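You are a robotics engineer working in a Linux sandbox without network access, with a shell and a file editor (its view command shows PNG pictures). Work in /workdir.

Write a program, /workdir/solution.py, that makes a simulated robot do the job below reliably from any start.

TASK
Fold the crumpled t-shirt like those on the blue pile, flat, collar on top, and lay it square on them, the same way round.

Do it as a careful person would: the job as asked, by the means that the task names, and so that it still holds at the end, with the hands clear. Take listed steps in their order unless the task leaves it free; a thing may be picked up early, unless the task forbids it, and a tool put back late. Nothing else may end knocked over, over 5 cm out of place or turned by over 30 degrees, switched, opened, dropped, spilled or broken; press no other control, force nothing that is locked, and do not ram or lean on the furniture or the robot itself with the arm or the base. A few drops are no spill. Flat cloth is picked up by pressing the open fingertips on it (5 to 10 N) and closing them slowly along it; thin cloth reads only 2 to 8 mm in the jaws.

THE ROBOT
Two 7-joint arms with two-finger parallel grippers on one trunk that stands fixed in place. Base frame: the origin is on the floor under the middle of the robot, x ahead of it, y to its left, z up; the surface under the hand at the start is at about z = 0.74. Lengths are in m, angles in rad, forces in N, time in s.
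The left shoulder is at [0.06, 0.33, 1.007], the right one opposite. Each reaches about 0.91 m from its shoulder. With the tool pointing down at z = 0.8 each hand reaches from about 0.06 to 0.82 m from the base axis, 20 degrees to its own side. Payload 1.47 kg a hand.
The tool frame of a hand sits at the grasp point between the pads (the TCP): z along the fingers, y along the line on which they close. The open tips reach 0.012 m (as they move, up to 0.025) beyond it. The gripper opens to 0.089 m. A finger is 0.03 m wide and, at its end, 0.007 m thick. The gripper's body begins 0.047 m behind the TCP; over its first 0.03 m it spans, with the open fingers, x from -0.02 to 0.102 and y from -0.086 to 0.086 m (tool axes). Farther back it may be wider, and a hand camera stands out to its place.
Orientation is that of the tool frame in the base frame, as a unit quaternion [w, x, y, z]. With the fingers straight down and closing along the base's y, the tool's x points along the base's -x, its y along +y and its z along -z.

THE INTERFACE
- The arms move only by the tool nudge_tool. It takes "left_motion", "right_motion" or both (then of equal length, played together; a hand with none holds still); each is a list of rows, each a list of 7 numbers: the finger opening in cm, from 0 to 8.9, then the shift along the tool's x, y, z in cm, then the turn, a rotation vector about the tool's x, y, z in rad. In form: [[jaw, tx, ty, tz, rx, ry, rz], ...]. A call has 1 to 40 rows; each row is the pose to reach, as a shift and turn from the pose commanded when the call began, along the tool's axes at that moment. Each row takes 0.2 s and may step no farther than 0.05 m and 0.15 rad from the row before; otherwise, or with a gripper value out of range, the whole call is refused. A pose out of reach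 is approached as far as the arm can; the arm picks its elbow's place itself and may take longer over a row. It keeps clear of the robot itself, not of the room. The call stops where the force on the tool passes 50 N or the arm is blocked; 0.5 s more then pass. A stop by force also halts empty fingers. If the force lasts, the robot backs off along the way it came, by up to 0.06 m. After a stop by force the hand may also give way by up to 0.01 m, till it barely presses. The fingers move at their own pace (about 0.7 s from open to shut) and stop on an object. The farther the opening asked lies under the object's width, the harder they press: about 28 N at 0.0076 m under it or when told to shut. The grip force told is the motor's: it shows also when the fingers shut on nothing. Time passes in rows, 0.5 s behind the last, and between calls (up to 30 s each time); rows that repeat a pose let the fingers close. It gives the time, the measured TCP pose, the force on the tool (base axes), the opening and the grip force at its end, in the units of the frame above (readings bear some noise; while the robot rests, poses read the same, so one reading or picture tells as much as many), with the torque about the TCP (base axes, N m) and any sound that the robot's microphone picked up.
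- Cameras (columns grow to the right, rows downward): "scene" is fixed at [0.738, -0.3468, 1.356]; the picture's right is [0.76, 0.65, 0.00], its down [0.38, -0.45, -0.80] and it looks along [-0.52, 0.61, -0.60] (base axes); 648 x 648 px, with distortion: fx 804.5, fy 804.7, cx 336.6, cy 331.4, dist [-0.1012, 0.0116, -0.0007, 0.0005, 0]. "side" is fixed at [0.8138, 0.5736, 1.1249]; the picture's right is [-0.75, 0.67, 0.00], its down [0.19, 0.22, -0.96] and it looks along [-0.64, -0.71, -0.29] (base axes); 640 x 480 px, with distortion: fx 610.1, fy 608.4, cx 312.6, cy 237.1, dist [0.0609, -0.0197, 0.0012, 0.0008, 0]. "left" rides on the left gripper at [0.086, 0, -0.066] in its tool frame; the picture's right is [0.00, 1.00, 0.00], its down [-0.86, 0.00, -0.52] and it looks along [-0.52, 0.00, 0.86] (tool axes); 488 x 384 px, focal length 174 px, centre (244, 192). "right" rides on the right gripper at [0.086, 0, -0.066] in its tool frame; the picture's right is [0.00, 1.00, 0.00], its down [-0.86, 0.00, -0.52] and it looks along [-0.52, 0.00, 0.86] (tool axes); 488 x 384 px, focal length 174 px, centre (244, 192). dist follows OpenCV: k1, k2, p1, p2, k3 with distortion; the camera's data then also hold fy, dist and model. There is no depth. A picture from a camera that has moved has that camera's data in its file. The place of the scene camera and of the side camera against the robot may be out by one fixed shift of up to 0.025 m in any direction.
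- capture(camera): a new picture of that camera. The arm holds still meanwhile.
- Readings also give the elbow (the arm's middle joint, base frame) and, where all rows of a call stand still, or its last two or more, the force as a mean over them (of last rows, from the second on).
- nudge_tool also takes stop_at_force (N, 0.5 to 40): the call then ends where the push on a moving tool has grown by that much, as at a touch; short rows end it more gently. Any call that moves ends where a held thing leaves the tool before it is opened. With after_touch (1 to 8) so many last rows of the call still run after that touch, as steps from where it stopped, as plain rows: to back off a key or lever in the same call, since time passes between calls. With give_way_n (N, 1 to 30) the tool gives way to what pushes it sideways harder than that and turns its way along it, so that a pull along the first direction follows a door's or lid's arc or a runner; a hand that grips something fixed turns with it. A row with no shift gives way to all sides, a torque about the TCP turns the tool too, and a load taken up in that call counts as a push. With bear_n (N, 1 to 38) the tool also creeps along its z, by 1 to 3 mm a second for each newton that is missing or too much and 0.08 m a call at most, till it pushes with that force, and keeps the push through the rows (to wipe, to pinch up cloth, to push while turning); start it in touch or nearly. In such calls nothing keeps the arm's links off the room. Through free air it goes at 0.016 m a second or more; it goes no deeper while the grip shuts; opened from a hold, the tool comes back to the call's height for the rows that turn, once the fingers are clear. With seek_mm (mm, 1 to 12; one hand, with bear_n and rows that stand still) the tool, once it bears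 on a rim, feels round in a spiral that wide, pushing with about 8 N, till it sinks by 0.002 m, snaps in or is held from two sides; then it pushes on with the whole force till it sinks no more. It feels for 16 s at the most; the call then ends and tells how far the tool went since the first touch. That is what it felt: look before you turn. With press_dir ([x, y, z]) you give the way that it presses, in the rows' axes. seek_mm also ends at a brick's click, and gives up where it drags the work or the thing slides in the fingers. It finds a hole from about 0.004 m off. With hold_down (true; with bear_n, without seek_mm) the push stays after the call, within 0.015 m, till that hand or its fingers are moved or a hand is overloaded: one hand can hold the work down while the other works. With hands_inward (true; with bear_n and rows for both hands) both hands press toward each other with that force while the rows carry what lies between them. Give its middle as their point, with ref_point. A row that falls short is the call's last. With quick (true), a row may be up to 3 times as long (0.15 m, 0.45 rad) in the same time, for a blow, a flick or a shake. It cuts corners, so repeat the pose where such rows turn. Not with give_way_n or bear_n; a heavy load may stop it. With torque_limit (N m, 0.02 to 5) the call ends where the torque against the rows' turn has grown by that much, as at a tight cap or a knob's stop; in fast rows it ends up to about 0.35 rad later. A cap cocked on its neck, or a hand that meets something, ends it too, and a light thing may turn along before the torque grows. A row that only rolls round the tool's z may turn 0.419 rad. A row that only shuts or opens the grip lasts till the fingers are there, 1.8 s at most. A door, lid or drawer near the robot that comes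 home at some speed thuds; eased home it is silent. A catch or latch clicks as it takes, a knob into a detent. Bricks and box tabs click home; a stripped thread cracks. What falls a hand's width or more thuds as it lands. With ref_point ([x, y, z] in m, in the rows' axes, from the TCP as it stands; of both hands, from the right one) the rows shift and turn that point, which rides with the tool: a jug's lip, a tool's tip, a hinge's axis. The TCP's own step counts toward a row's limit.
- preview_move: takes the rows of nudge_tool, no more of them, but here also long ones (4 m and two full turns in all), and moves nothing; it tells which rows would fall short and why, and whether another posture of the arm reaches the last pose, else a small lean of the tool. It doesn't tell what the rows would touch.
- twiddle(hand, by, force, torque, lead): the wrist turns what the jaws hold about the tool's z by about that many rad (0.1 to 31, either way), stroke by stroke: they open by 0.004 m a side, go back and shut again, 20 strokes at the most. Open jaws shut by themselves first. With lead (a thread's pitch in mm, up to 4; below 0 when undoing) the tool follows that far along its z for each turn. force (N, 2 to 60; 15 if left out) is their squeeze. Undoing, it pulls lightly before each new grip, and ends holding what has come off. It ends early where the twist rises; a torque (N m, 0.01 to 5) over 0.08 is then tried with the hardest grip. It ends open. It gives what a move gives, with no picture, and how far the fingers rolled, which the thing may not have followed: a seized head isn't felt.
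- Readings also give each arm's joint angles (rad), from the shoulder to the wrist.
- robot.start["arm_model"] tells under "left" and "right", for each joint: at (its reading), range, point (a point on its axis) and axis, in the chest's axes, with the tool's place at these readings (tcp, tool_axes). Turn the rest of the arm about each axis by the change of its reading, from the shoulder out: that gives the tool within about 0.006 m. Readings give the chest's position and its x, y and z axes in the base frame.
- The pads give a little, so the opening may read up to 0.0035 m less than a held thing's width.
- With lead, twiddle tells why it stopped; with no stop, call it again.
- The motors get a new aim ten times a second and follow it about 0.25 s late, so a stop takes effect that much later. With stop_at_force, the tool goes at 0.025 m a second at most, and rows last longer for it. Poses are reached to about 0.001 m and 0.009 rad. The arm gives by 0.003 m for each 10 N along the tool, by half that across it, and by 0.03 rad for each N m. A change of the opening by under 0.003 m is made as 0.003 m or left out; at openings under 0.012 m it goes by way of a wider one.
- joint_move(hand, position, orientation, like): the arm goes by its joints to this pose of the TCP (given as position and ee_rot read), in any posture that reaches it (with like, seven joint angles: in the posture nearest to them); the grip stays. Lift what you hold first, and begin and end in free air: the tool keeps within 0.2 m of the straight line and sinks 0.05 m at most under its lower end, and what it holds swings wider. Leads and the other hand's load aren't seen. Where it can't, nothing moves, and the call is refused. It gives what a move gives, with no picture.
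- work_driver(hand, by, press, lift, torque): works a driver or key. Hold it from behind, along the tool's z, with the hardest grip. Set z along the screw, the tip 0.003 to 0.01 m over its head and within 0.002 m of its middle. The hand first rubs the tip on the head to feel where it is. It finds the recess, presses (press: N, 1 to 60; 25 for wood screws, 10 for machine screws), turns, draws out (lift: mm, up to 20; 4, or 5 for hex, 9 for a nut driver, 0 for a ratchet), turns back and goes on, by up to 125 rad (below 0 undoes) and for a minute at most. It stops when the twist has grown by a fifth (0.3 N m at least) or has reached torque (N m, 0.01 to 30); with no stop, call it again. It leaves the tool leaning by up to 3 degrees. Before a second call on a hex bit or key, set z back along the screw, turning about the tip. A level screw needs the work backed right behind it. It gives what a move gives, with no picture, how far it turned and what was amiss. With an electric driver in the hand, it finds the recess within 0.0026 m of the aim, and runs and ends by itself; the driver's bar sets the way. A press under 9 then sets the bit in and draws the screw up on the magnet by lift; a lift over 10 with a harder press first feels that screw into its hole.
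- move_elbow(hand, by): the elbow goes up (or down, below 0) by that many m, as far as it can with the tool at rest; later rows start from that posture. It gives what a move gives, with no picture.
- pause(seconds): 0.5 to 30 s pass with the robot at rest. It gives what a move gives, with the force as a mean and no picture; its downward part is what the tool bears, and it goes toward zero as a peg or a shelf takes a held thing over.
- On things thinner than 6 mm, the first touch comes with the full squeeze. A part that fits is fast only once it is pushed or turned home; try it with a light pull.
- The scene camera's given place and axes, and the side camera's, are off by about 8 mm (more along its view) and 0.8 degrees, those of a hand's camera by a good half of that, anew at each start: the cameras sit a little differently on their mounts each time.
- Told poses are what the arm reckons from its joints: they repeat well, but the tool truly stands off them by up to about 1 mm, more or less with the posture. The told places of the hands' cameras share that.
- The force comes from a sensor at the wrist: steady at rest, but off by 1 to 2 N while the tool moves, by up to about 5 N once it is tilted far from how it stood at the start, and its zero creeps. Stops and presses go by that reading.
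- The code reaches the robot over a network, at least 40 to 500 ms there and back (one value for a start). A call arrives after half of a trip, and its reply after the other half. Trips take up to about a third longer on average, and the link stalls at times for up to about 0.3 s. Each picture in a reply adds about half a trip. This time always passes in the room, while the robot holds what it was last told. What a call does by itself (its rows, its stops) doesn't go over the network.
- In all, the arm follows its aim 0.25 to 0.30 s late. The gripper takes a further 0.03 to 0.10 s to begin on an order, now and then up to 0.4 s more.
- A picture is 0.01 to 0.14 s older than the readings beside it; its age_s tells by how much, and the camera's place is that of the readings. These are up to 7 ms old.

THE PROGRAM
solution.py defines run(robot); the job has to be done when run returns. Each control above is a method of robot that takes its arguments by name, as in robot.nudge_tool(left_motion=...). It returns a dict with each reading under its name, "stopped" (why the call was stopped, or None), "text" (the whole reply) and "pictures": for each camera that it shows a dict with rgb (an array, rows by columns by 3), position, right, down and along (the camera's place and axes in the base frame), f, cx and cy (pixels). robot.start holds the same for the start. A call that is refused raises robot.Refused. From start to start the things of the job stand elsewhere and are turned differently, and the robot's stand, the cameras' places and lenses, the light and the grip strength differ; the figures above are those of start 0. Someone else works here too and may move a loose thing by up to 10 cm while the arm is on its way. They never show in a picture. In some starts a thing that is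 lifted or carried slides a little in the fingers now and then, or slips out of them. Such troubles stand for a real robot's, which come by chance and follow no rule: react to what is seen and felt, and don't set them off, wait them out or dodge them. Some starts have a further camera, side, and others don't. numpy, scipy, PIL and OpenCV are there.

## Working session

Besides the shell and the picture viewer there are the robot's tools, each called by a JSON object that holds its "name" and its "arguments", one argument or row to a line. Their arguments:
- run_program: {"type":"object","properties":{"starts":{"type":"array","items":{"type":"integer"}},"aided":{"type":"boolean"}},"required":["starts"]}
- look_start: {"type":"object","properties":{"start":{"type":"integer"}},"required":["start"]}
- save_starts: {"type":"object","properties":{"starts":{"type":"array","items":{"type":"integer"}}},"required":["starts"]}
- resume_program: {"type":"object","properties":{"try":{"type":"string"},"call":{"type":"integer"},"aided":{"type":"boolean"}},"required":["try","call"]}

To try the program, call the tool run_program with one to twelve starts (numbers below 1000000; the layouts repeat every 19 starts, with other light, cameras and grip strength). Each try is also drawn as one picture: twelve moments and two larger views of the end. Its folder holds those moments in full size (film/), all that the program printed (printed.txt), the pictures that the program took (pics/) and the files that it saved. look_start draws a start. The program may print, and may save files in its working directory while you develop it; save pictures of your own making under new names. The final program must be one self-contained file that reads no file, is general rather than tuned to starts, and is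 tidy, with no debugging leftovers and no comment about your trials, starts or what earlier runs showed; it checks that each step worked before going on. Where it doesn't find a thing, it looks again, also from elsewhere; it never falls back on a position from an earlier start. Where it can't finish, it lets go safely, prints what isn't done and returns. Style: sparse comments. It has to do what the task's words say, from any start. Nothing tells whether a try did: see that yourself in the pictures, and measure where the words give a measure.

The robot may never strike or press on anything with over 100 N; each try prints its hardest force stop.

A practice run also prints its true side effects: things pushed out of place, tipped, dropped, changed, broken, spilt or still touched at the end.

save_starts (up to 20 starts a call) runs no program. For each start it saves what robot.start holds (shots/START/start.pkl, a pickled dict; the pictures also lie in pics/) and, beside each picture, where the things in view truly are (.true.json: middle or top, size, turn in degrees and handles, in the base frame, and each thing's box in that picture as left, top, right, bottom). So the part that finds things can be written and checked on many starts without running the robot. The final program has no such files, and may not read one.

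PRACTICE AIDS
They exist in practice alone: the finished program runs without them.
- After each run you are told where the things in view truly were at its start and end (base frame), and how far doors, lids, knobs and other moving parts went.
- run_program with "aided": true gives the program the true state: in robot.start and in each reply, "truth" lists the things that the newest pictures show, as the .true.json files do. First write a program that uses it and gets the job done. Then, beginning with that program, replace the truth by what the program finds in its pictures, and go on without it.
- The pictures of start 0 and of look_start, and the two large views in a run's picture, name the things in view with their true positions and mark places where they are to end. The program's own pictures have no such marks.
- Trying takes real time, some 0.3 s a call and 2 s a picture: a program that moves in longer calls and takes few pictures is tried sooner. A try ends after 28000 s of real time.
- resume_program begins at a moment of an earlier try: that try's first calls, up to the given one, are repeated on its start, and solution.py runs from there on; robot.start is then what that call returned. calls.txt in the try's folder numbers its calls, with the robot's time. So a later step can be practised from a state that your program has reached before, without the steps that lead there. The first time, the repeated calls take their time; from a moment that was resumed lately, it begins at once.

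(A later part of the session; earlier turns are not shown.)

View /workdir/viz/b.png

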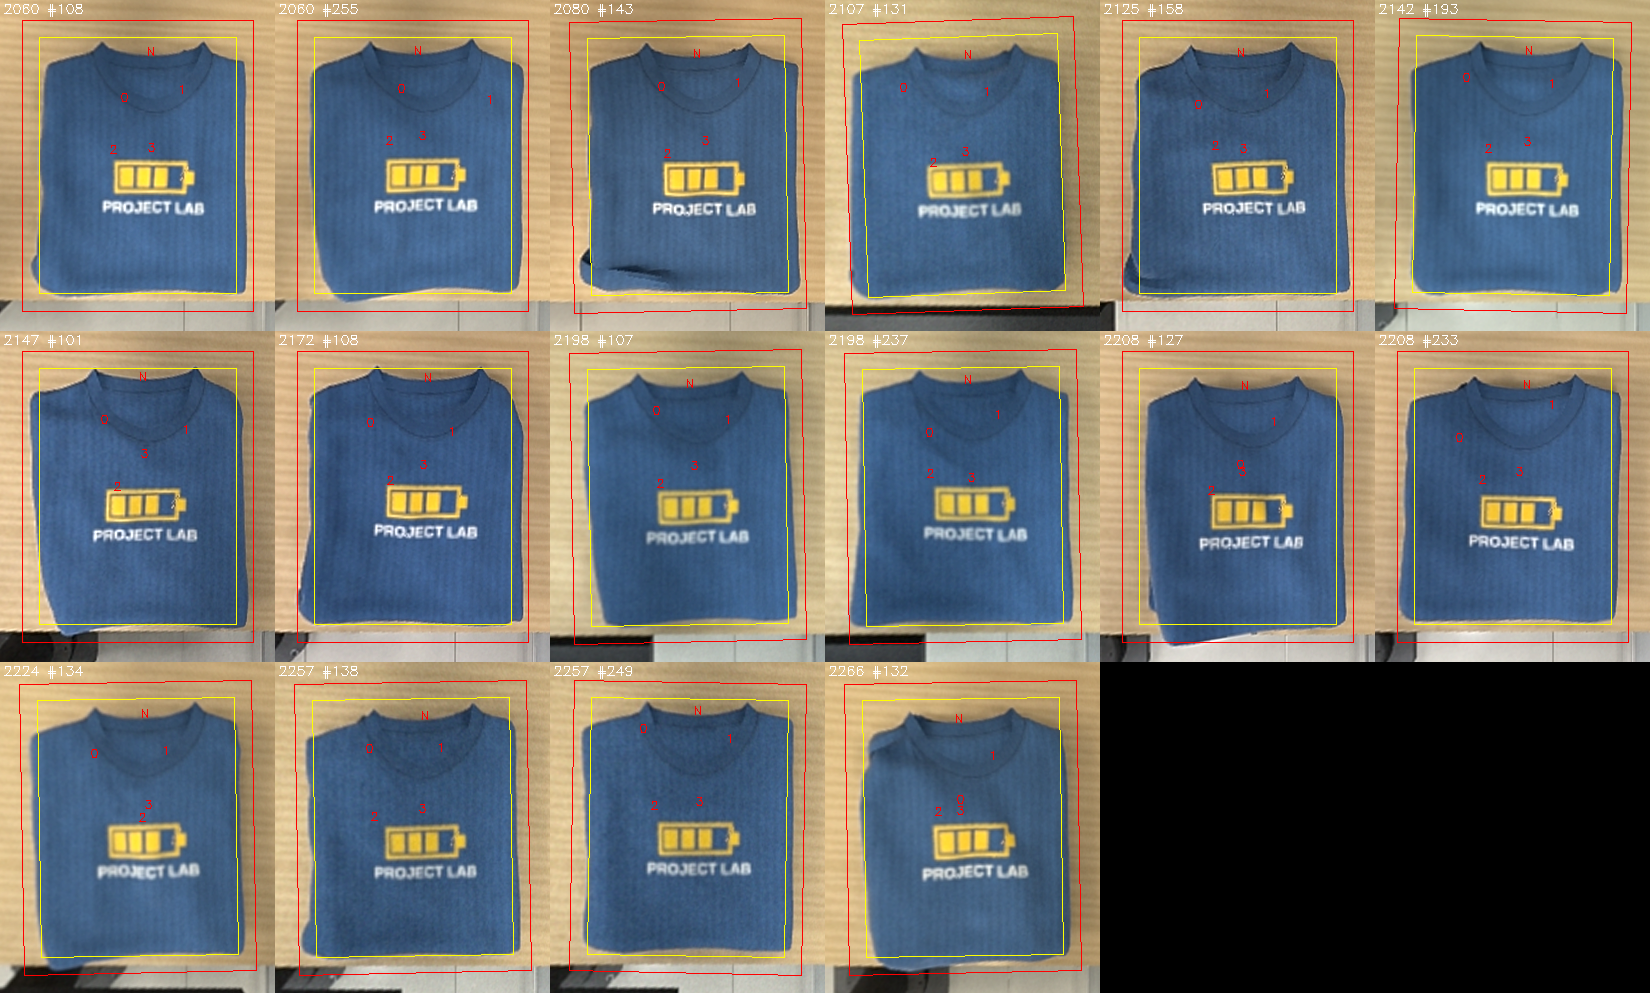

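View /workdir/viz/a.png

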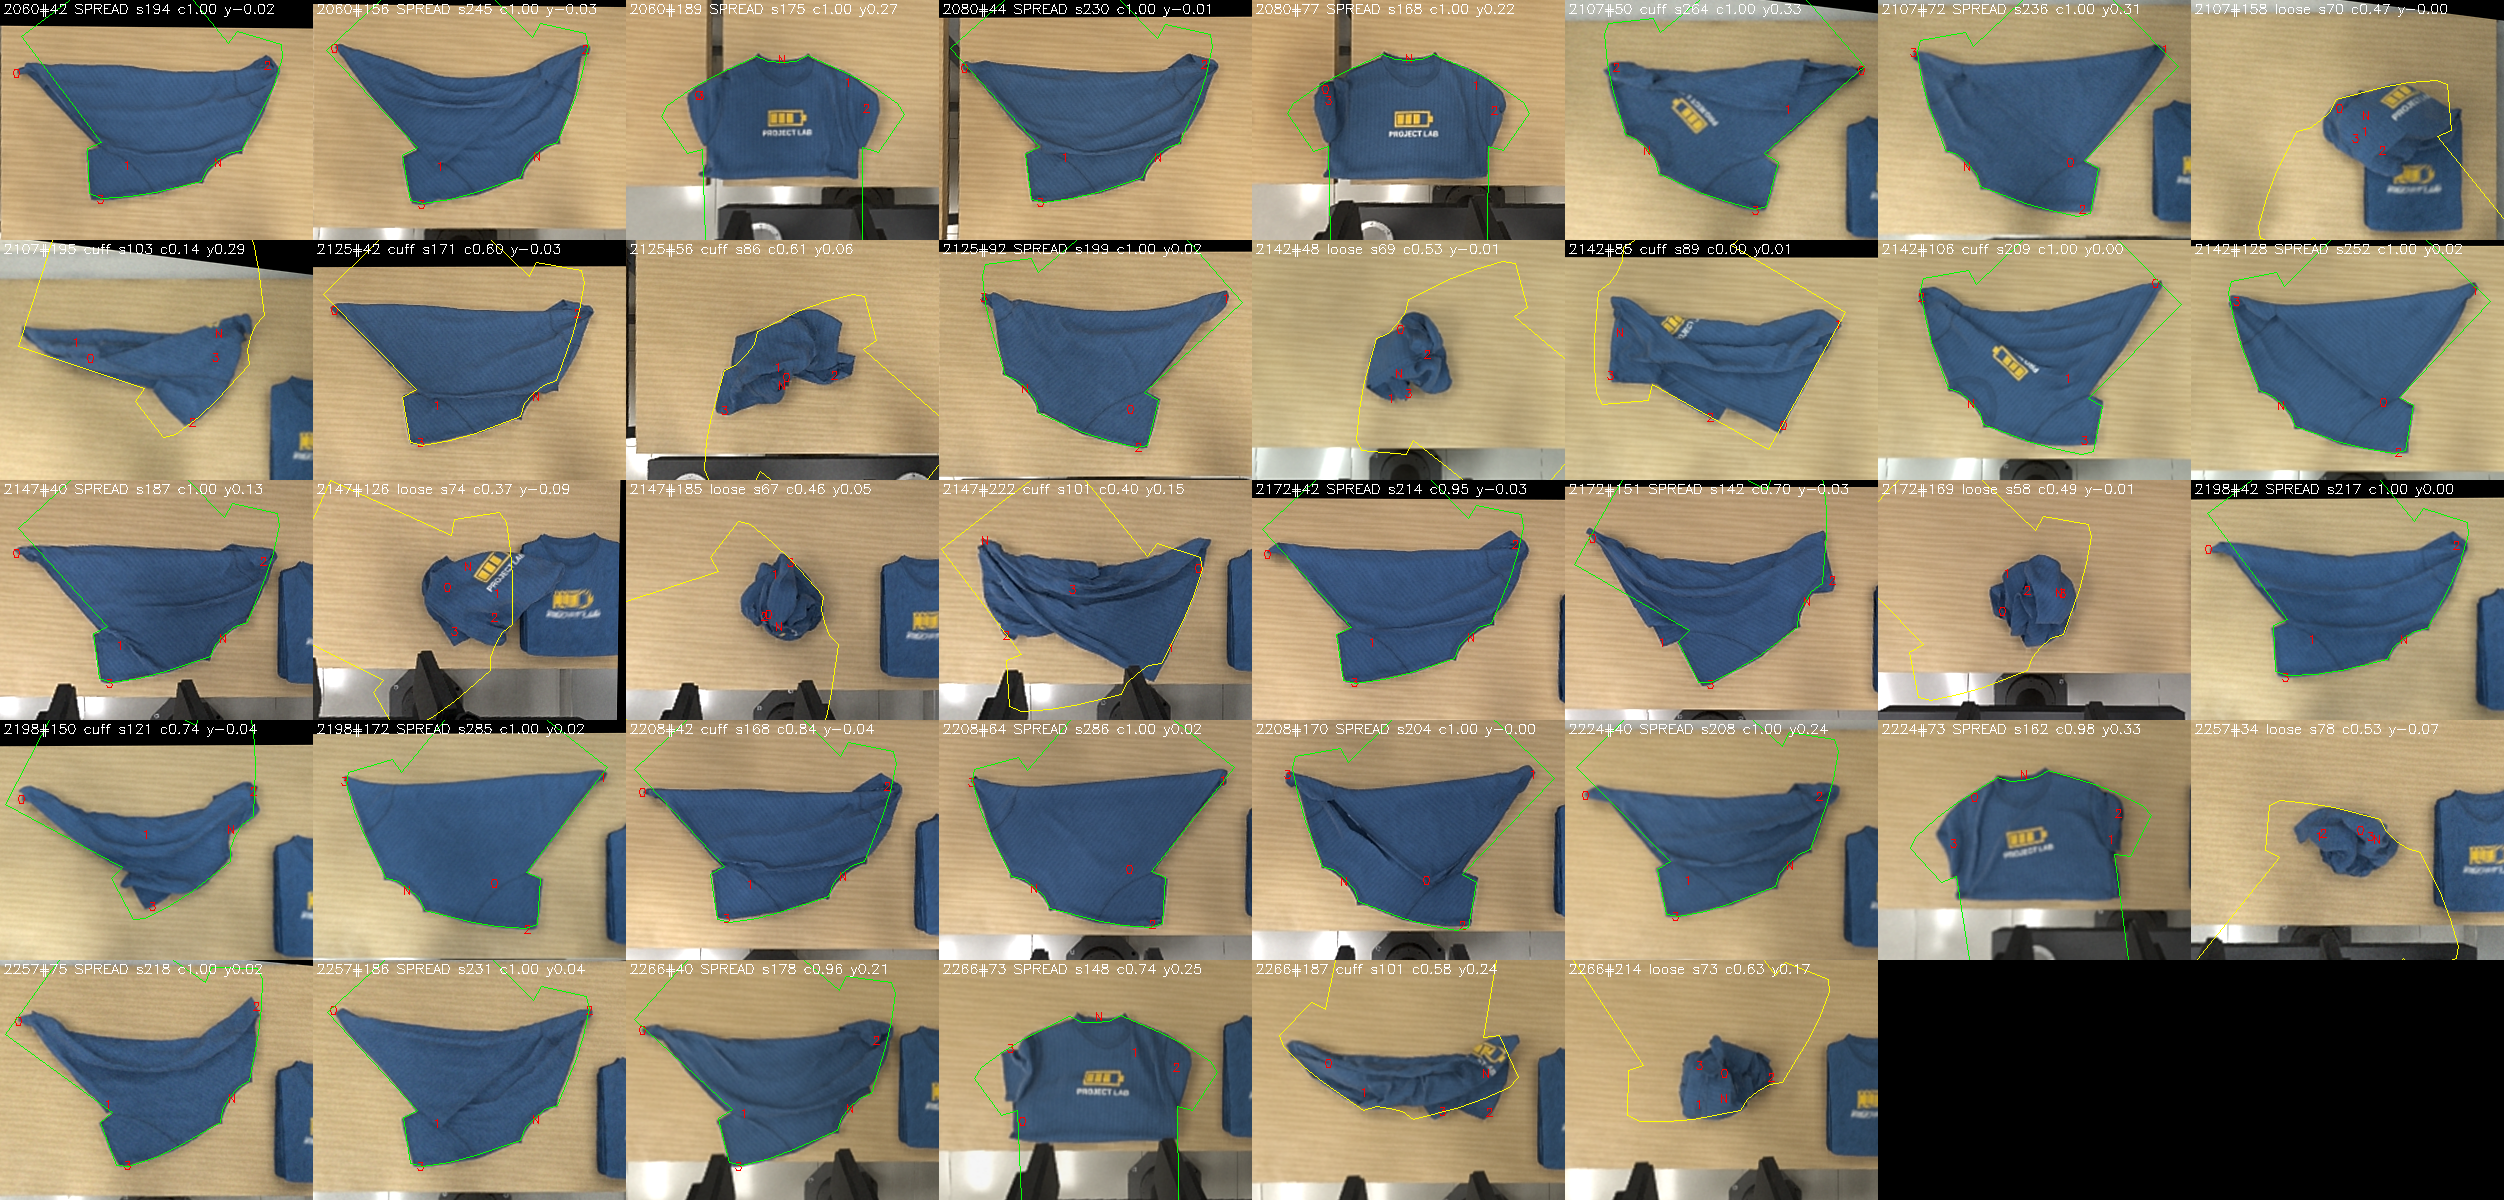

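```bash
cd /workdir && cat build.sh && wc -l src/p/*.py && cat src/p/1_base.py
```

```text
cd /workdir/src/p; cat [1-6]_*.py ${1:+dev.py $1.py} > /workdir/solution.py; cd /tmp; python3 -c "import sys; sys.path.insert(0,'/workdir'); import solution"
  261 src/p/1_base.py
  163 src/p/2_vision.py
   81 src/p/3_shirt.py
   54 src/p/4_carry.py
  469 src/p/5_job.py
   67 src/p/6_run.py
   58 src/p/dev.py
   61 src/p/e10.py
   52 src/p/e11.py
   53 src/p/e12.py
   30 src/p/e5.py
   39 src/p/e6.py
   20 src/p/e7.py
   40 src/p/e8.py
   42 src/p/e9.py
 1490 total
"""Folds the crumpled t-shirt and lays it on the pile of folded ones.

The shirt is hung up by two corners and drawn out flat, folded in half over a
line held taut between the hands, and lowered onto the pile in an S that turns
both sides under. The pile is slid to where both hands reach it, and back again.
"""
import cv2
import numpy as np
from scipy.optimize import least_squares
from scipy.spatial import cKDTree
from scipy.spatial.transform import Rotation, Slerp

LEFT, RIGHT = HANDS = ("left", "right")
SIDE = {LEFT: 1.0, RIGHT: -1.0}
OTHER = {LEFT: RIGHT, RIGHT: LEFT}
QUARTER = np.pi / 2
TABLE = 0.74
OPEN = 8.9
CAMERA = np.array([0.086, 0.0, -0.066])


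class Trouble(Exception):
    pass


class Slipped(Trouble):
    pass


def vec(*values):
    return np.array(values, float)


def at(xy, z):
    return vec(xy[0], xy[1], z)


def unit(angle):
    return vec(np.cos(angle), np.sin(angle))


def heading(v):
    return float(np.arctan2(v[1], v[0]))


def norm(v):
    return float(np.linalg.norm(v))


def wrap(angle, half=np.pi):
    return (angle + half) % (2 * half) - half


def turn(rotvec):
    return Rotation.from_rotvec(rotvec).as_matrix()


def rotvec(matrix):
    return Rotation.from_matrix(matrix).as_rotvec()


def tool(yaw=0.0, tilt=0.0):
    """Fingers down, the camera towards yaw; tilt swings the fingers that way too."""
    return turn([0, 0, yaw]) @ turn([0, -tilt, 0]) @ np.diag([1.0, -1.0, -1.0])


class Frame:
    """A place and a heading on the table."""

    def __init__(self, origin, angle):
        self.origin, self.angle = np.array(origin[:2], float), float(angle)
        self.axes = np.array([unit(angle), unit(angle + QUARTER)])

    def __call__(self, *point):
        return self.world(vec(*point))

    def world(self, points):
        return self.origin + points @ self.axes

    def local(self, points):
        return (points - self.origin) @ self.axes.T


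class Arm:
    HAND, WRIST_OFFSET = 0.247, 0.076
    NEAREST, FARTHEST = 0.205, 0.61

    def __init__(self, start, hand):
        model, chest = start["arm_model"][hand], np.array(start["chest position"])
        self.at, self.limits = np.array(model["at"]), np.array(model["range"])
        self.points, self.axes = np.array(model["point"]) + chest, np.array(model["axis"])
        self.axes /= np.linalg.norm(self.axes, axis=1)[:, None]
        self.tcp, self.tool = np.array(model["tcp"]) + chest, np.array(model["tool_axes"]).T
        self.shoulder = self.points[0]

    def forward(self, joints):
        turns = turn(self.axes * (joints - self.at)[:, None])
        R, shift = np.eye(3), np.zeros(3)
        points, axes = np.empty((7, 3)), np.empty((7, 3))
        for i in range(7):
            points[i], axes[i] = R @ self.points[i] + shift, R @ self.axes[i]
            R = R @ turns[i]
            shift = points[i] - R @ self.points[i]
        return R @ self.tcp + shift, R @ self.tool, points, axes

    def posture(self, p, R, swivel=0.0):
        """Joint angles for a pose, with the elbow up and the wrist bent its usual way."""
        lowest = np.maximum(self.limits[:, 0] + 0.08, (-9, -9, -9, -9, -9, 0.3, -9))
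        joints = vec(self.axes[0, 2] * self.bearing(p - self.HAND * R[:, 2]), 0, 0, 1.6, 0, 1, 0)
        for _ in range(40):
            p1, R1, points, axes = self.forward(joints)
            miss = np.r_[p - p1, 0.3 * rotvec(R @ R1.T)]
            J = np.vstack([np.cross(axes, p1 - points).T, 0.3 * axes.T])
            inverse = J.T @ np.linalg.inv(J @ J.T + (1e-4 + 0.02 * norm(miss)) * np.eye(6))
            step = inverse @ miss - 0.3 * (joints[2] - swivel) * (np.eye(7) - inverse @ J)[:, 2]
            joints = np.clip(joints + step * min(1, 0.5 / (np.abs(step).max() + 1e-9)), lowest, self.limits[:, 1] - 0.08)
        return joints

    def bearing(self, p):
        return heading(p[:2] - self.shoulder[:2])

    def inward(self, p):
        """The bearing of p towards the trunk, which the upper arm meets at about 1.3."""
        return -np.sign(self.shoulder[1]) * self.bearing(p)

    def strain(self, p, R):
        """How far the wrist would be outside the range that the arm can give it."""
        wrist = p - self.HAND * R[:, 2] - self.shoulder
        along = wrist @ R[:, 2]
        span = np.hypot(np.sqrt(max(wrist @ wrist - along ** 2, 0)) - self.WRIST_OFFSET, along)
        return max(span - self.FARTHEST, self.NEAREST - span, 0.0)

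    def leanings(self, p, R):
        axis = at(unit(self.bearing(p) - QUARTER), 0)
        way = 1 if norm(p - self.HAND * R[:, 2] - self.shoulder) > 0.45 else -1
        return [turn(axis * way * lean) @ R for lean in np.arange(0, 1.9, 0.04)]

    def eased(self, p, R):
        """R, leant by as little as it takes to reach p."""
        return R if self.strain(p, R) < 0.0005 else min(self.leanings(p, R), key=lambda Q: round(self.strain(p, Q), 3))


class Hands:
    def __init__(self, robot):
        self.robot, self.state = robot, robot.start
        self.arms = {hand: Arm(robot.start, hand) for hand in HANDS}
        self.jaws = {hand: min(OPEN, 100 * self.opening(hand)) for hand in HANDS}
        self.mounts = {hand: np.zeros(6) for hand in HANDS}
        self.wall = -np.inf

    def position(self, hand):
        return np.array(self.state[hand + "_position"], float)

    def rotation(self, hand):
        return Rotation.from_quat(np.roll(self.state[hand + "_ee_rot"], -1)).as_matrix()

    def opening(self, hand):
        return self.state[hand + "_opening"]

    def holds(self, hand):
        return self.jaws[hand] == 0 and self.opening(hand) > 0.0012

    def reached(self, poses, within):
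        return all(norm(p - self.position(hand)) < within for hand, (p, _) in poses.items())

    def rows(self, hand, poses):
        p0, R0 = self.position(hand), self.rotation(hand)
        return [[float(jaw), *(100 * R0.T @ (p - p0)).tolist(), *rotvec(R0.T @ R).tolist()]
                for p, R, jaw in poses]

    def play(self, paths, **options):
        for first in range(0, len(next(iter(paths.values()))), 40):
            part = {hand: poses[first:first + 40] for hand, poses in paths.items()}
            motions = {hand + "_motion": self.rows(hand, poses) for hand, poses in part.items()}
            self.state = self.robot.nudge_tool(**motions, **options)
            self.jaws.update({hand: poses[-1][2] for hand, poses in part.items()})
            why = self.state["stopped"]
            if why and "left the tool" in why:
                raise Slipped(why)
            if why and "stop_at_force" not in options:
                raise Trouble(why)
            if why:
                return

    def follow(self, ways, step=0.045, jaw=None, **options):
        """Takes each hand through its list of poses, in step with the other."""
        if step > 0.05:
            options["quick"] = True
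        for _ in range(2):
            try:
                return self.play(self.paths(ways, step, jaw), **options)
            except Slipped:
                if 0 in self.jaws.values():
                    raise
                ways = {hand: way[-1:] for hand, way in ways.items()}
        raise Trouble("something clings to the fingers")

    def paths(self, ways, step, jaw):
        points = {h: np.array([self.position(h)] + [p for p, _ in way]) for h, way in ways.items()}
        turns = {h: Rotation.from_matrix([self.rotation(h)] + [R for _, R in way])
                 for h, way in ways.items()}
        costs = [np.maximum(np.linalg.norm(np.diff(points[h], axis=0), axis=1) / step,
                            (turns[h][:-1].inv() * turns[h][1:]).magnitude() / max(3 * step, 0.1))
                 for h in ways]
        knots = np.r_[0, np.cumsum(np.max(costs, axis=0) + 1e-3)]
        times = np.linspace(0, knots[-1], int(np.ceil(knots[-1])) + 1)[1:]
        paths = {}
        for h in ways:
            places = np.array([np.interp(times, knots, column) for column in points[h].T]).T
            width = self.jaws[h] if jaw is None else jaw
            paths[h] = [(p, R, width) for p, R in zip(places, Slerp(knots, turns[h])(times).as_matrix())]
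        return paths

    def go(self, goals, step=0.11, **options):
        ways = {}
        for hand, (p, R) in goals.items():
            p0, R0 = self.position(hand), self.rotation(hand)
            ways[hand] = [self.pose(hand, p0 + u * (p - p0), R0 @ turn(u * rotvec(R0.T @ R)))
                          for u in np.arange(1, 8) / 8] + [(p, R)]
        self.follow(ways, step, **options)

    def pose(self, hand, p, R):
        return p, self.arms[hand].eased(p, R)

    def travel(self, hand, p, R):
        """Goes through free air by the joints, so that the arm arrives in its usual posture."""
        if norm(p - self.position(hand)) + norm(R - self.rotation(hand)) < 0.03:
            return
        arm = self.arms[hand]
        for swivel in (0.0, 0.4, 0.8, 1.2):
            like = arm.posture(p, R, swivel)
            if arm.forward(like)[2][3, 1] > min(self.wall + 0.1, arm.shoulder[1] - 0.01):
                break
        quaternion = np.roll(Rotation.from_matrix(R).as_quat(), 1)
        try:
            self.state = self.robot.joint_move(hand=hand, position=p.tolist(),
                                               orientation=quaternion.tolist(), like=like.tolist())
        except self.robot.Refused:
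            self.go({hand: (p, R)})
        if self.state["stopped"]:
            raise Trouble(self.state["stopped"])

    def grip(self, hands, *widths, **options):
        self.play({h: [(self.position(h), self.rotation(h), w) for w in widths] for h in hands}, **options)

    def wait(self, seconds):
        self.state = self.robot.pause(seconds=seconds)

    def view(self, hand, pose=None):
        if pose:
            self.travel(hand, *pose)
        return View(self.robot.capture(camera=hand)["pictures"][hand], self.mounts[hand])

    def aim(self, hand, target, distance, R):
        """A pose that has the target in the middle of the picture's part above the fingers."""
        arm = self.arms[hand]
        poses = [(target - Q @ (distance * vec(-0.17, 0, 0.985) + CAMERA), Q)
                 for Q in arm.leanings(at(target, target[2] + distance), R)]
        return min(poses, key=lambda pose: (pose[0][2] < target[2] + 0.1, round(arm.strain(*pose), 3)))
```

```bash
cd /workdir && cat src/p/2_vision.py
```

```text
CELL = 0.002
CORNER = vec(0.0, -1.3)
GRID = np.stack(np.meshgrid(np.arange(0, 1.2, CELL), np.arange(0, 2.6, CELL), indexing="ij"), -1) + CORNER
FREE_ROWS = 212


def disc(radius):
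    return cv2.getStructuringElement(cv2.MORPH_ELLIPSE, (2 * radius + 1,) * 2)


def outlines(mask, least=0.004):
    """The outer outlines in a plan, anticlockwise, the largest first."""
    found = cv2.findContours(mask.astype(np.uint8), cv2.RETR_EXTERNAL, cv2.CHAIN_APPROX_NONE)[0]
    found = [c[:, 0, ::-1] * CELL + CORNER for c in found]
    return sorted((c if area(c) > 0 else c[::-1] for c in found if abs(area(c)) > least),
                  key=area, reverse=True)


def area(outline):
    return cv2.contourArea(outline.astype(np.float32), True)


def middle(outline):
    m = cv2.moments(outline.astype(np.float32))
    return vec(m["m10"], m["m01"]) / m["m00"]


def filled(outline):
    cells = np.round((outline - CORNER)[:, ::-1] / CELL).astype(np.int32)
    return cv2.fillPoly(np.zeros(GRID.shape[:2], np.uint8), [cells], 1)


def depth_in(outline, points):
    polygon = outline.astype(np.float32)
    return np.array([cv2.pointPolygonTest(polygon, (float(x), float(y)), True) for x, y in points])


def resampled(outline, step=0.006):
    """Evenly spaced points of an anticlockwise outline, and the outward normals there."""
    closed = np.vstack([outline, outline[:1]])
    length = np.r_[0, np.cumsum(np.linalg.norm(np.diff(closed, axis=0), axis=1))]
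    marks = np.arange(0, length[-1], step)
    points = np.array([np.interp(marks, length, column) for column in closed.T]).T
    chords = np.roll(points, -2, 0) - np.roll(points, 2, 0)
    chords /= np.linalg.norm(chords, axis=1)[:, None] + 1e-9
    return points, chords[:, ::-1] * (1, -1)


class View:
    def __init__(self, picture, mount):
        self.picture = picture
        self.place(mount)
        self.rgb = cv2.GaussianBlur(picture["rgb"].astype(np.float32), (0, 0), 0.6) + 4
        self.blueness = np.log(self.rgb[..., 2] / self.rgb[..., 0])

    def place(self, mount):
        axes = np.array([self.picture[name] for name in ("right", "down", "along")]).T
        self.eye = np.array(self.picture["position"]) + axes @ mount[:3]
        self.axes = axes @ turn(mount[3:])
        self.centre, self.focal = vec(self.picture["cx"], self.picture["cy"]), self.picture["f"]

    def pixel(self, points):
        seen = (points - self.eye) @ self.axes
        return self.centre + self.focal * seen[..., :2] / np.maximum(seen[..., 2:], 1e-3)

    def plan(self, image, z):
        """The image as a map of the plane at height z; zero where it isn't seen."""
        pixels = self.pixel(np.dstack([GRID, np.full(GRID.shape[:2], z)])).astype(np.float32)
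        return cv2.remap(image[:FREE_ROWS], np.clip(pixels, -9, 999), None, cv2.INTER_LINEAR)

    def cloth(self, z):
        blueness = self.plan(self.blueness, z)
        sure = cv2.morphologyEx((blueness > 0.3).astype(np.uint8), cv2.MORPH_OPEN, disc(1))
        return cv2.dilate(sure, disc(3)) & (blueness > 0.02)

    def wood(self):
        limit = min(-0.05, np.percentile(self.blueness[:FREE_ROWS], 20) + 0.18)
        return (self.plan(self.blueness, TABLE) < limit).astype(np.uint8)

    def lowest(self, top):
        """The ray to the lowest point of the cloth that hangs from top, if any is seen."""
        blue, grey = self.blueness[:FREE_ROWS] > 0.3, self.rgb[:FREE_ROWS].mean(2)
        if not blue.any():
            return None
        cloth = (blue | (grey < 1.2 * np.median(grey[blue]))).astype(np.uint8)
        cloth = cv2.morphologyEx(cloth, cv2.MORPH_OPEN, disc(2)) & cv2.dilate(blue.astype(np.uint8), disc(12))
        rows, columns = np.indices(cloth.shape)
        rays = np.dstack([(columns - self.centre[0]) / self.focal, (rows - self.centre[1]) / self.focal,
                          np.ones(cloth.shape)]) @ self.axes.T
        offset = top[:2] - self.eye[:2]
        spots = self.eye + rays * (offset @ offset / np.maximum(rays[..., :2] @ offset, 1e-3))[..., None]
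        cloth &= np.linalg.norm(spots[..., :2] - top[:2], axis=-1) < 0.2
        labels = cv2.connectedComponents(cloth)[1]
        counts = np.bincount(labels[(labels > 0) & (spots[..., 2] > self.eye[2] + 0.05)], minlength=1)
        if counts.max() < 100:
            return None
        spots = spots[labels == counts.argmax()]
        ray = spots[spots[:, 2] < spots[:, 2].min() + 0.012].mean(0) - (0, 0, 0.008) - self.eye
        return ray / norm(ray)

    def emblem(self, outline, z):
        """The middle and the area of the yellow print within an outline."""
        inside = cv2.erode(filled(outline), disc(8))
        weight = np.clip(0.1 - self.plan(self.blueness, z), 0, 0.7) * inside
        size = np.count_nonzero(weight > 0.4) * CELL ** 2
        return np.tensordot(weight, GRID, 2) / (weight.sum() + 1e-9), size

    def lettering(self, outline, z, angle):
        """A frame on the yellow print, its x down the shirt as the lines of the print tell."""
        centre, size = self.emblem(outline, z)
        if size < 0.002:
            raise Trouble("the shirt's front doesn't show")
        red, inside = self.plan(self.rgb[..., 0], z), cv2.erode(filled(outline), disc(8)) > 0
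        inside &= np.linalg.norm(GRID - centre, axis=-1) < 0.11
        weights = np.clip(red[inside] / np.median(red[inside]) - 1.5, 0, 2)

        def sharpness(angle):
            profile = np.histogram((GRID[inside] - centre) @ unit(angle), 440, (-0.11, 0.11), weights=weights)[0]
            return np.sum(cv2.GaussianBlur(profile, (0, 0), 4) ** 2)

        return Frame(centre, max(angle + np.arange(-0.35, 0.35, 0.005), key=sharpness))


class Oblong:
    """The oblong that fits an outline; its frame's x points to the end nearest to angle."""

    def __init__(self, outline, angle):
        points, normals = resampled(outline, 0.004)
        box = cv2.minAreaRect((1000 * outline).astype(np.float32))
        angle += wrap(np.radians(box[2]) - angle, QUARTER / 2)
        for _ in range(3):
            frame = Frame(middle(outline), angle)
            local, facing = frame.local(points), normals @ frame.axes.T
            sides = [local[(way * facing[:, 1] > 0.9) & (way * local[:, 1] > 0)] for way in (-1, 1)]
            sides = [side for side in sides if len(side) > 10]
            angle += np.mean([np.arctan(np.polyfit(*side.T, 1)[0]) for side in sides] or [0])
        low, high = local.min(0), local.max(0)
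        if len(sides) == 2:
            low[1], high[1] = (np.median(side[:, 1]) for side in sides)
        self.frame = Frame(frame.world((low + high) / 2), frame.angle)
        self.outline, (self.length, self.width) = outline, high - low
        self.fill = area(outline) / (self.length * self.width)

    def notch(self, end):
        """How deep the outline dips in the middle of one end, as it does at a collar."""
        x, y = (self.frame.local(self.outline) * (end, 1)).T
        centre = x[(np.abs(y) < 0.02) & (x > 0)]
        return x[np.abs(y) < 0.1].max() - centre.max() if len(centre) else 0.0


def calibrate(sightings, guess):
    """How a hand's camera sits on its mount, from its views of one mark."""
    def misses(values):
        for view, _ in sightings:
            view.place(values[:6])
        errors = [(view.pixel(values[6:]) - pixel) / 0.4 for view, pixel in sightings]
        return np.r_[np.ravel(errors), values[:3] / 0.004, values[3:6] / 0.006]

    values = least_squares(misses, np.r_[np.zeros(6), guess], loss="soft_l1", x_scale=0.005).x
    misses(values)
    return values[:6], values[6:]
```

```bash
cd /workdir && cat src/p/3_shirt.py src/p/4_carry.py
```

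```text
# Half a shirt from the front: down from the collar's top, and across towards the wearer's left.
HALF_SHIRT = np.array([(0.678, 0.0), (0.678, 0.235), (0.28, 0.24), (0.293, 0.286), (0.18, 0.364), (0.148, 0.345),
                       (0.10, 0.275), (0.062, 0.207), (0.002, 0.076), (0.019, 0.04), (0.022, 0.0)])
SHOULDER, EMBLEM = vec(0.078, 0.19), vec(0.197, 0.0)
LENGTH, HALF_WIDTH = HALF_SHIRT[1]
SHIRT = np.vstack([HALF_SHIRT, HALF_SHIRT[-2:0:-1] * (1, -1)])


class Fit:
    """A pattern, laid where its edge agrees best with an outline."""

    def __init__(self, outline, pattern, angles):
        self.outline = outline
        self.points, self.normals = resampled(outline)
        self.edge, self.facing = resampled(pattern)
        self.weights = self.weigh()
        self.tree = cKDTree(np.hstack([self.points, 0.02 * self.normals]))
        self.frame = max((self.refined(frame) for frame in self.guesses(angles)), key=self.score)
        self.misses = self.matches(self.frame)[0]

    def weigh(self):
        return np.ones(len(self.edge))

    def guesses(self, angles):
        votes = []
        for angle in angles:
            axes = Frame((0, 0), angle).axes
            mine, theirs = np.nonzero(self.facing @ axes @ self.normals.T > 0.975)
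            cells = np.round((self.points[theirs] - self.edge[mine] @ axes + 2) / 0.012).astype(int)
            tally = np.zeros((400, 400), np.float32)
            np.add.at(tally, tuple(cells.T), self.weights[mine])
            tally = cv2.blur(tally, (2, 2))
            best = np.unravel_index(tally.argmax(), tally.shape)
            votes.append((tally[best], angle, (vec(*best) - 0.5) * 0.012 - 2))
        return [Frame(origin, angle) for _, angle, origin in sorted(votes, key=lambda v: -v[0])[:20]]

    def matches(self, frame):
        return self.tree.query(np.hstack([frame.world(self.edge), 0.02 * self.facing @ frame.axes]))

    def refined(self, frame):
        for reach in (0.02, 0.015, 0.012, 0.01, 0.008, 0.008, 0.008, 0.008):
            misses, nearest = self.matches(frame)
            weights = np.sqrt(self.weights) * np.exp(-0.5 * (misses / reach) ** 2)
            arms, normals = self.edge @ frame.axes, self.normals[nearest]
            rows = np.c_[normals, arms[:, 0] * normals[:, 1] - arms[:, 1] * normals[:, 0]] * weights[:, None]
            gaps = np.sum((self.points[nearest] - frame.origin - arms) * normals, 1) * weights
            step = np.linalg.solve(rows.T @ rows + 0.01 * np.eye(3), rows.T @ gaps)
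            frame = Frame(frame.origin + step[:2], frame.angle + step[2])
        return frame

    def score(self, frame):
        return self.weights @ np.exp(-0.5 * (self.matches(frame)[0] / 0.008) ** 2)

    def agrees(self, down=(-1, 1), across=(-1, 1), within=0.012):
        """The share of the pattern's edge in this window along which the outline runs."""
        window = np.all((self.edge >= (down[0], min(across))) & (self.edge <= (down[1], max(across))), 1)
        return float(np.mean(self.misses[window] < within))


class Shirt(Fit):
    """The shirt in an outline; the frame is between the collar's points, with its x towards the hem."""

    def __init__(self, outline):
        super().__init__(outline, SHIRT, np.arange(0, 2 * np.pi, 0.05))

    def weigh(self):
        return np.where(self.edge[:, 0] < 0.08, 2.0, 1.0)

    def score(self, frame):
        return super().score(frame) - 0.5 * np.count_nonzero(depth_in(SHIRT, frame.local(self.points)) < -0.025)

    def shows_collar(self):
        return self.agrees((-0.01, 0.05), (-0.16, 0.16)) > 0.7 and self.score(self.frame) > 120

    def shoulder(self, side):
        """Where to pinch a shoulder, or None if it doesn't lie open."""
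        local = self.frame.local(self.points) * (1, side)
        edge = local[(np.abs(local[:, 1] - SHOULDER[1]) < 0.015) & (np.abs(local[:, 0] - 0.055) < 0.03), 0]
        return self.frame(np.median(edge) + 0.013, side * SHOULDER[1]) if len(edge) > 2 else None


FINGERTIP = 0.02


class Carry:
    """Both hands with a line of cloth between them.

    The angle is that of the line, from the right hand to the left. Ahead is a
    quarter turn clockwise from it, and a positive tip points the fingers that way.
    """

    def __init__(self, hands, flips):
        self.hands, self.flips, self.tips = hands, flips, np.zeros(2)
        left, right = self.grips()
        self.centre, self.angle, self.half = (left + right) / 2, heading(left - right), norm(left - right) / 2

    def grips(self):
        return [self.hands.position(h) + FINGERTIP * self.hands.rotation(h)[:, 2] for h in HANDS]

    def poses(self, centre, angle, tips):
        line, poses = at(unit(angle), 0), {}
        for hand, tip in zip(HANDS, tips):
            p = centre + SIDE[hand] * self.half * line
            R = self.hands.arms[hand].eased(p + (0, 0, 0.01), turn(-tip * line) @ tool(angle + self.flips[hand]))
            poses[hand] = p - FINGERTIP * R[:, 2], R
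        return poses

    def move(self, stations, **options):
        ways = {hand: [] for hand in HANDS}
        for centre, angle, tips in stations:
            shift, swing, lean = centre - self.centre, wrap(angle - self.angle), tips - self.tips
            count = int(max(1, abs(swing) // 0.2, norm(shift) // 0.1))
            for u in np.arange(1, count + 1) / count:
                poses = self.poses(self.centre + u * shift, self.angle + u * swing, self.tips + u * lean)
                for hand in HANDS:
                    ways[hand].append(poses[hand])
            self.centre, self.angle, self.tips = centre, self.angle + swing, self.tips + lean
        self.hands.follow(ways, **options)
        if not all(map(self.hands.holds, HANDS)):
            raise Slipped("the shirt slipped from a hand")
        if not (self.hands.state["stopped"] or self.hands.reached(poses, 0.03)):
            raise Trouble("an arm fell short")

    def tighten(self, most):
        self.half += most
        self.move([(self.centre, self.angle, self.tips)], step=0.01, stop_at_force=1.5)
        left, right = self.grips()
        self.half = norm(left - right) / 2 - 0.002

    def lay(self, origin, path, **options):
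        """The path's stations are: distance ahead of the origin, height over it, tip."""
        ahead = unit(self.angle - QUARTER)
        self.move([(origin + at(d * ahead, z), self.angle, np.array(tip)) for d, z, tip in path], **options)
```

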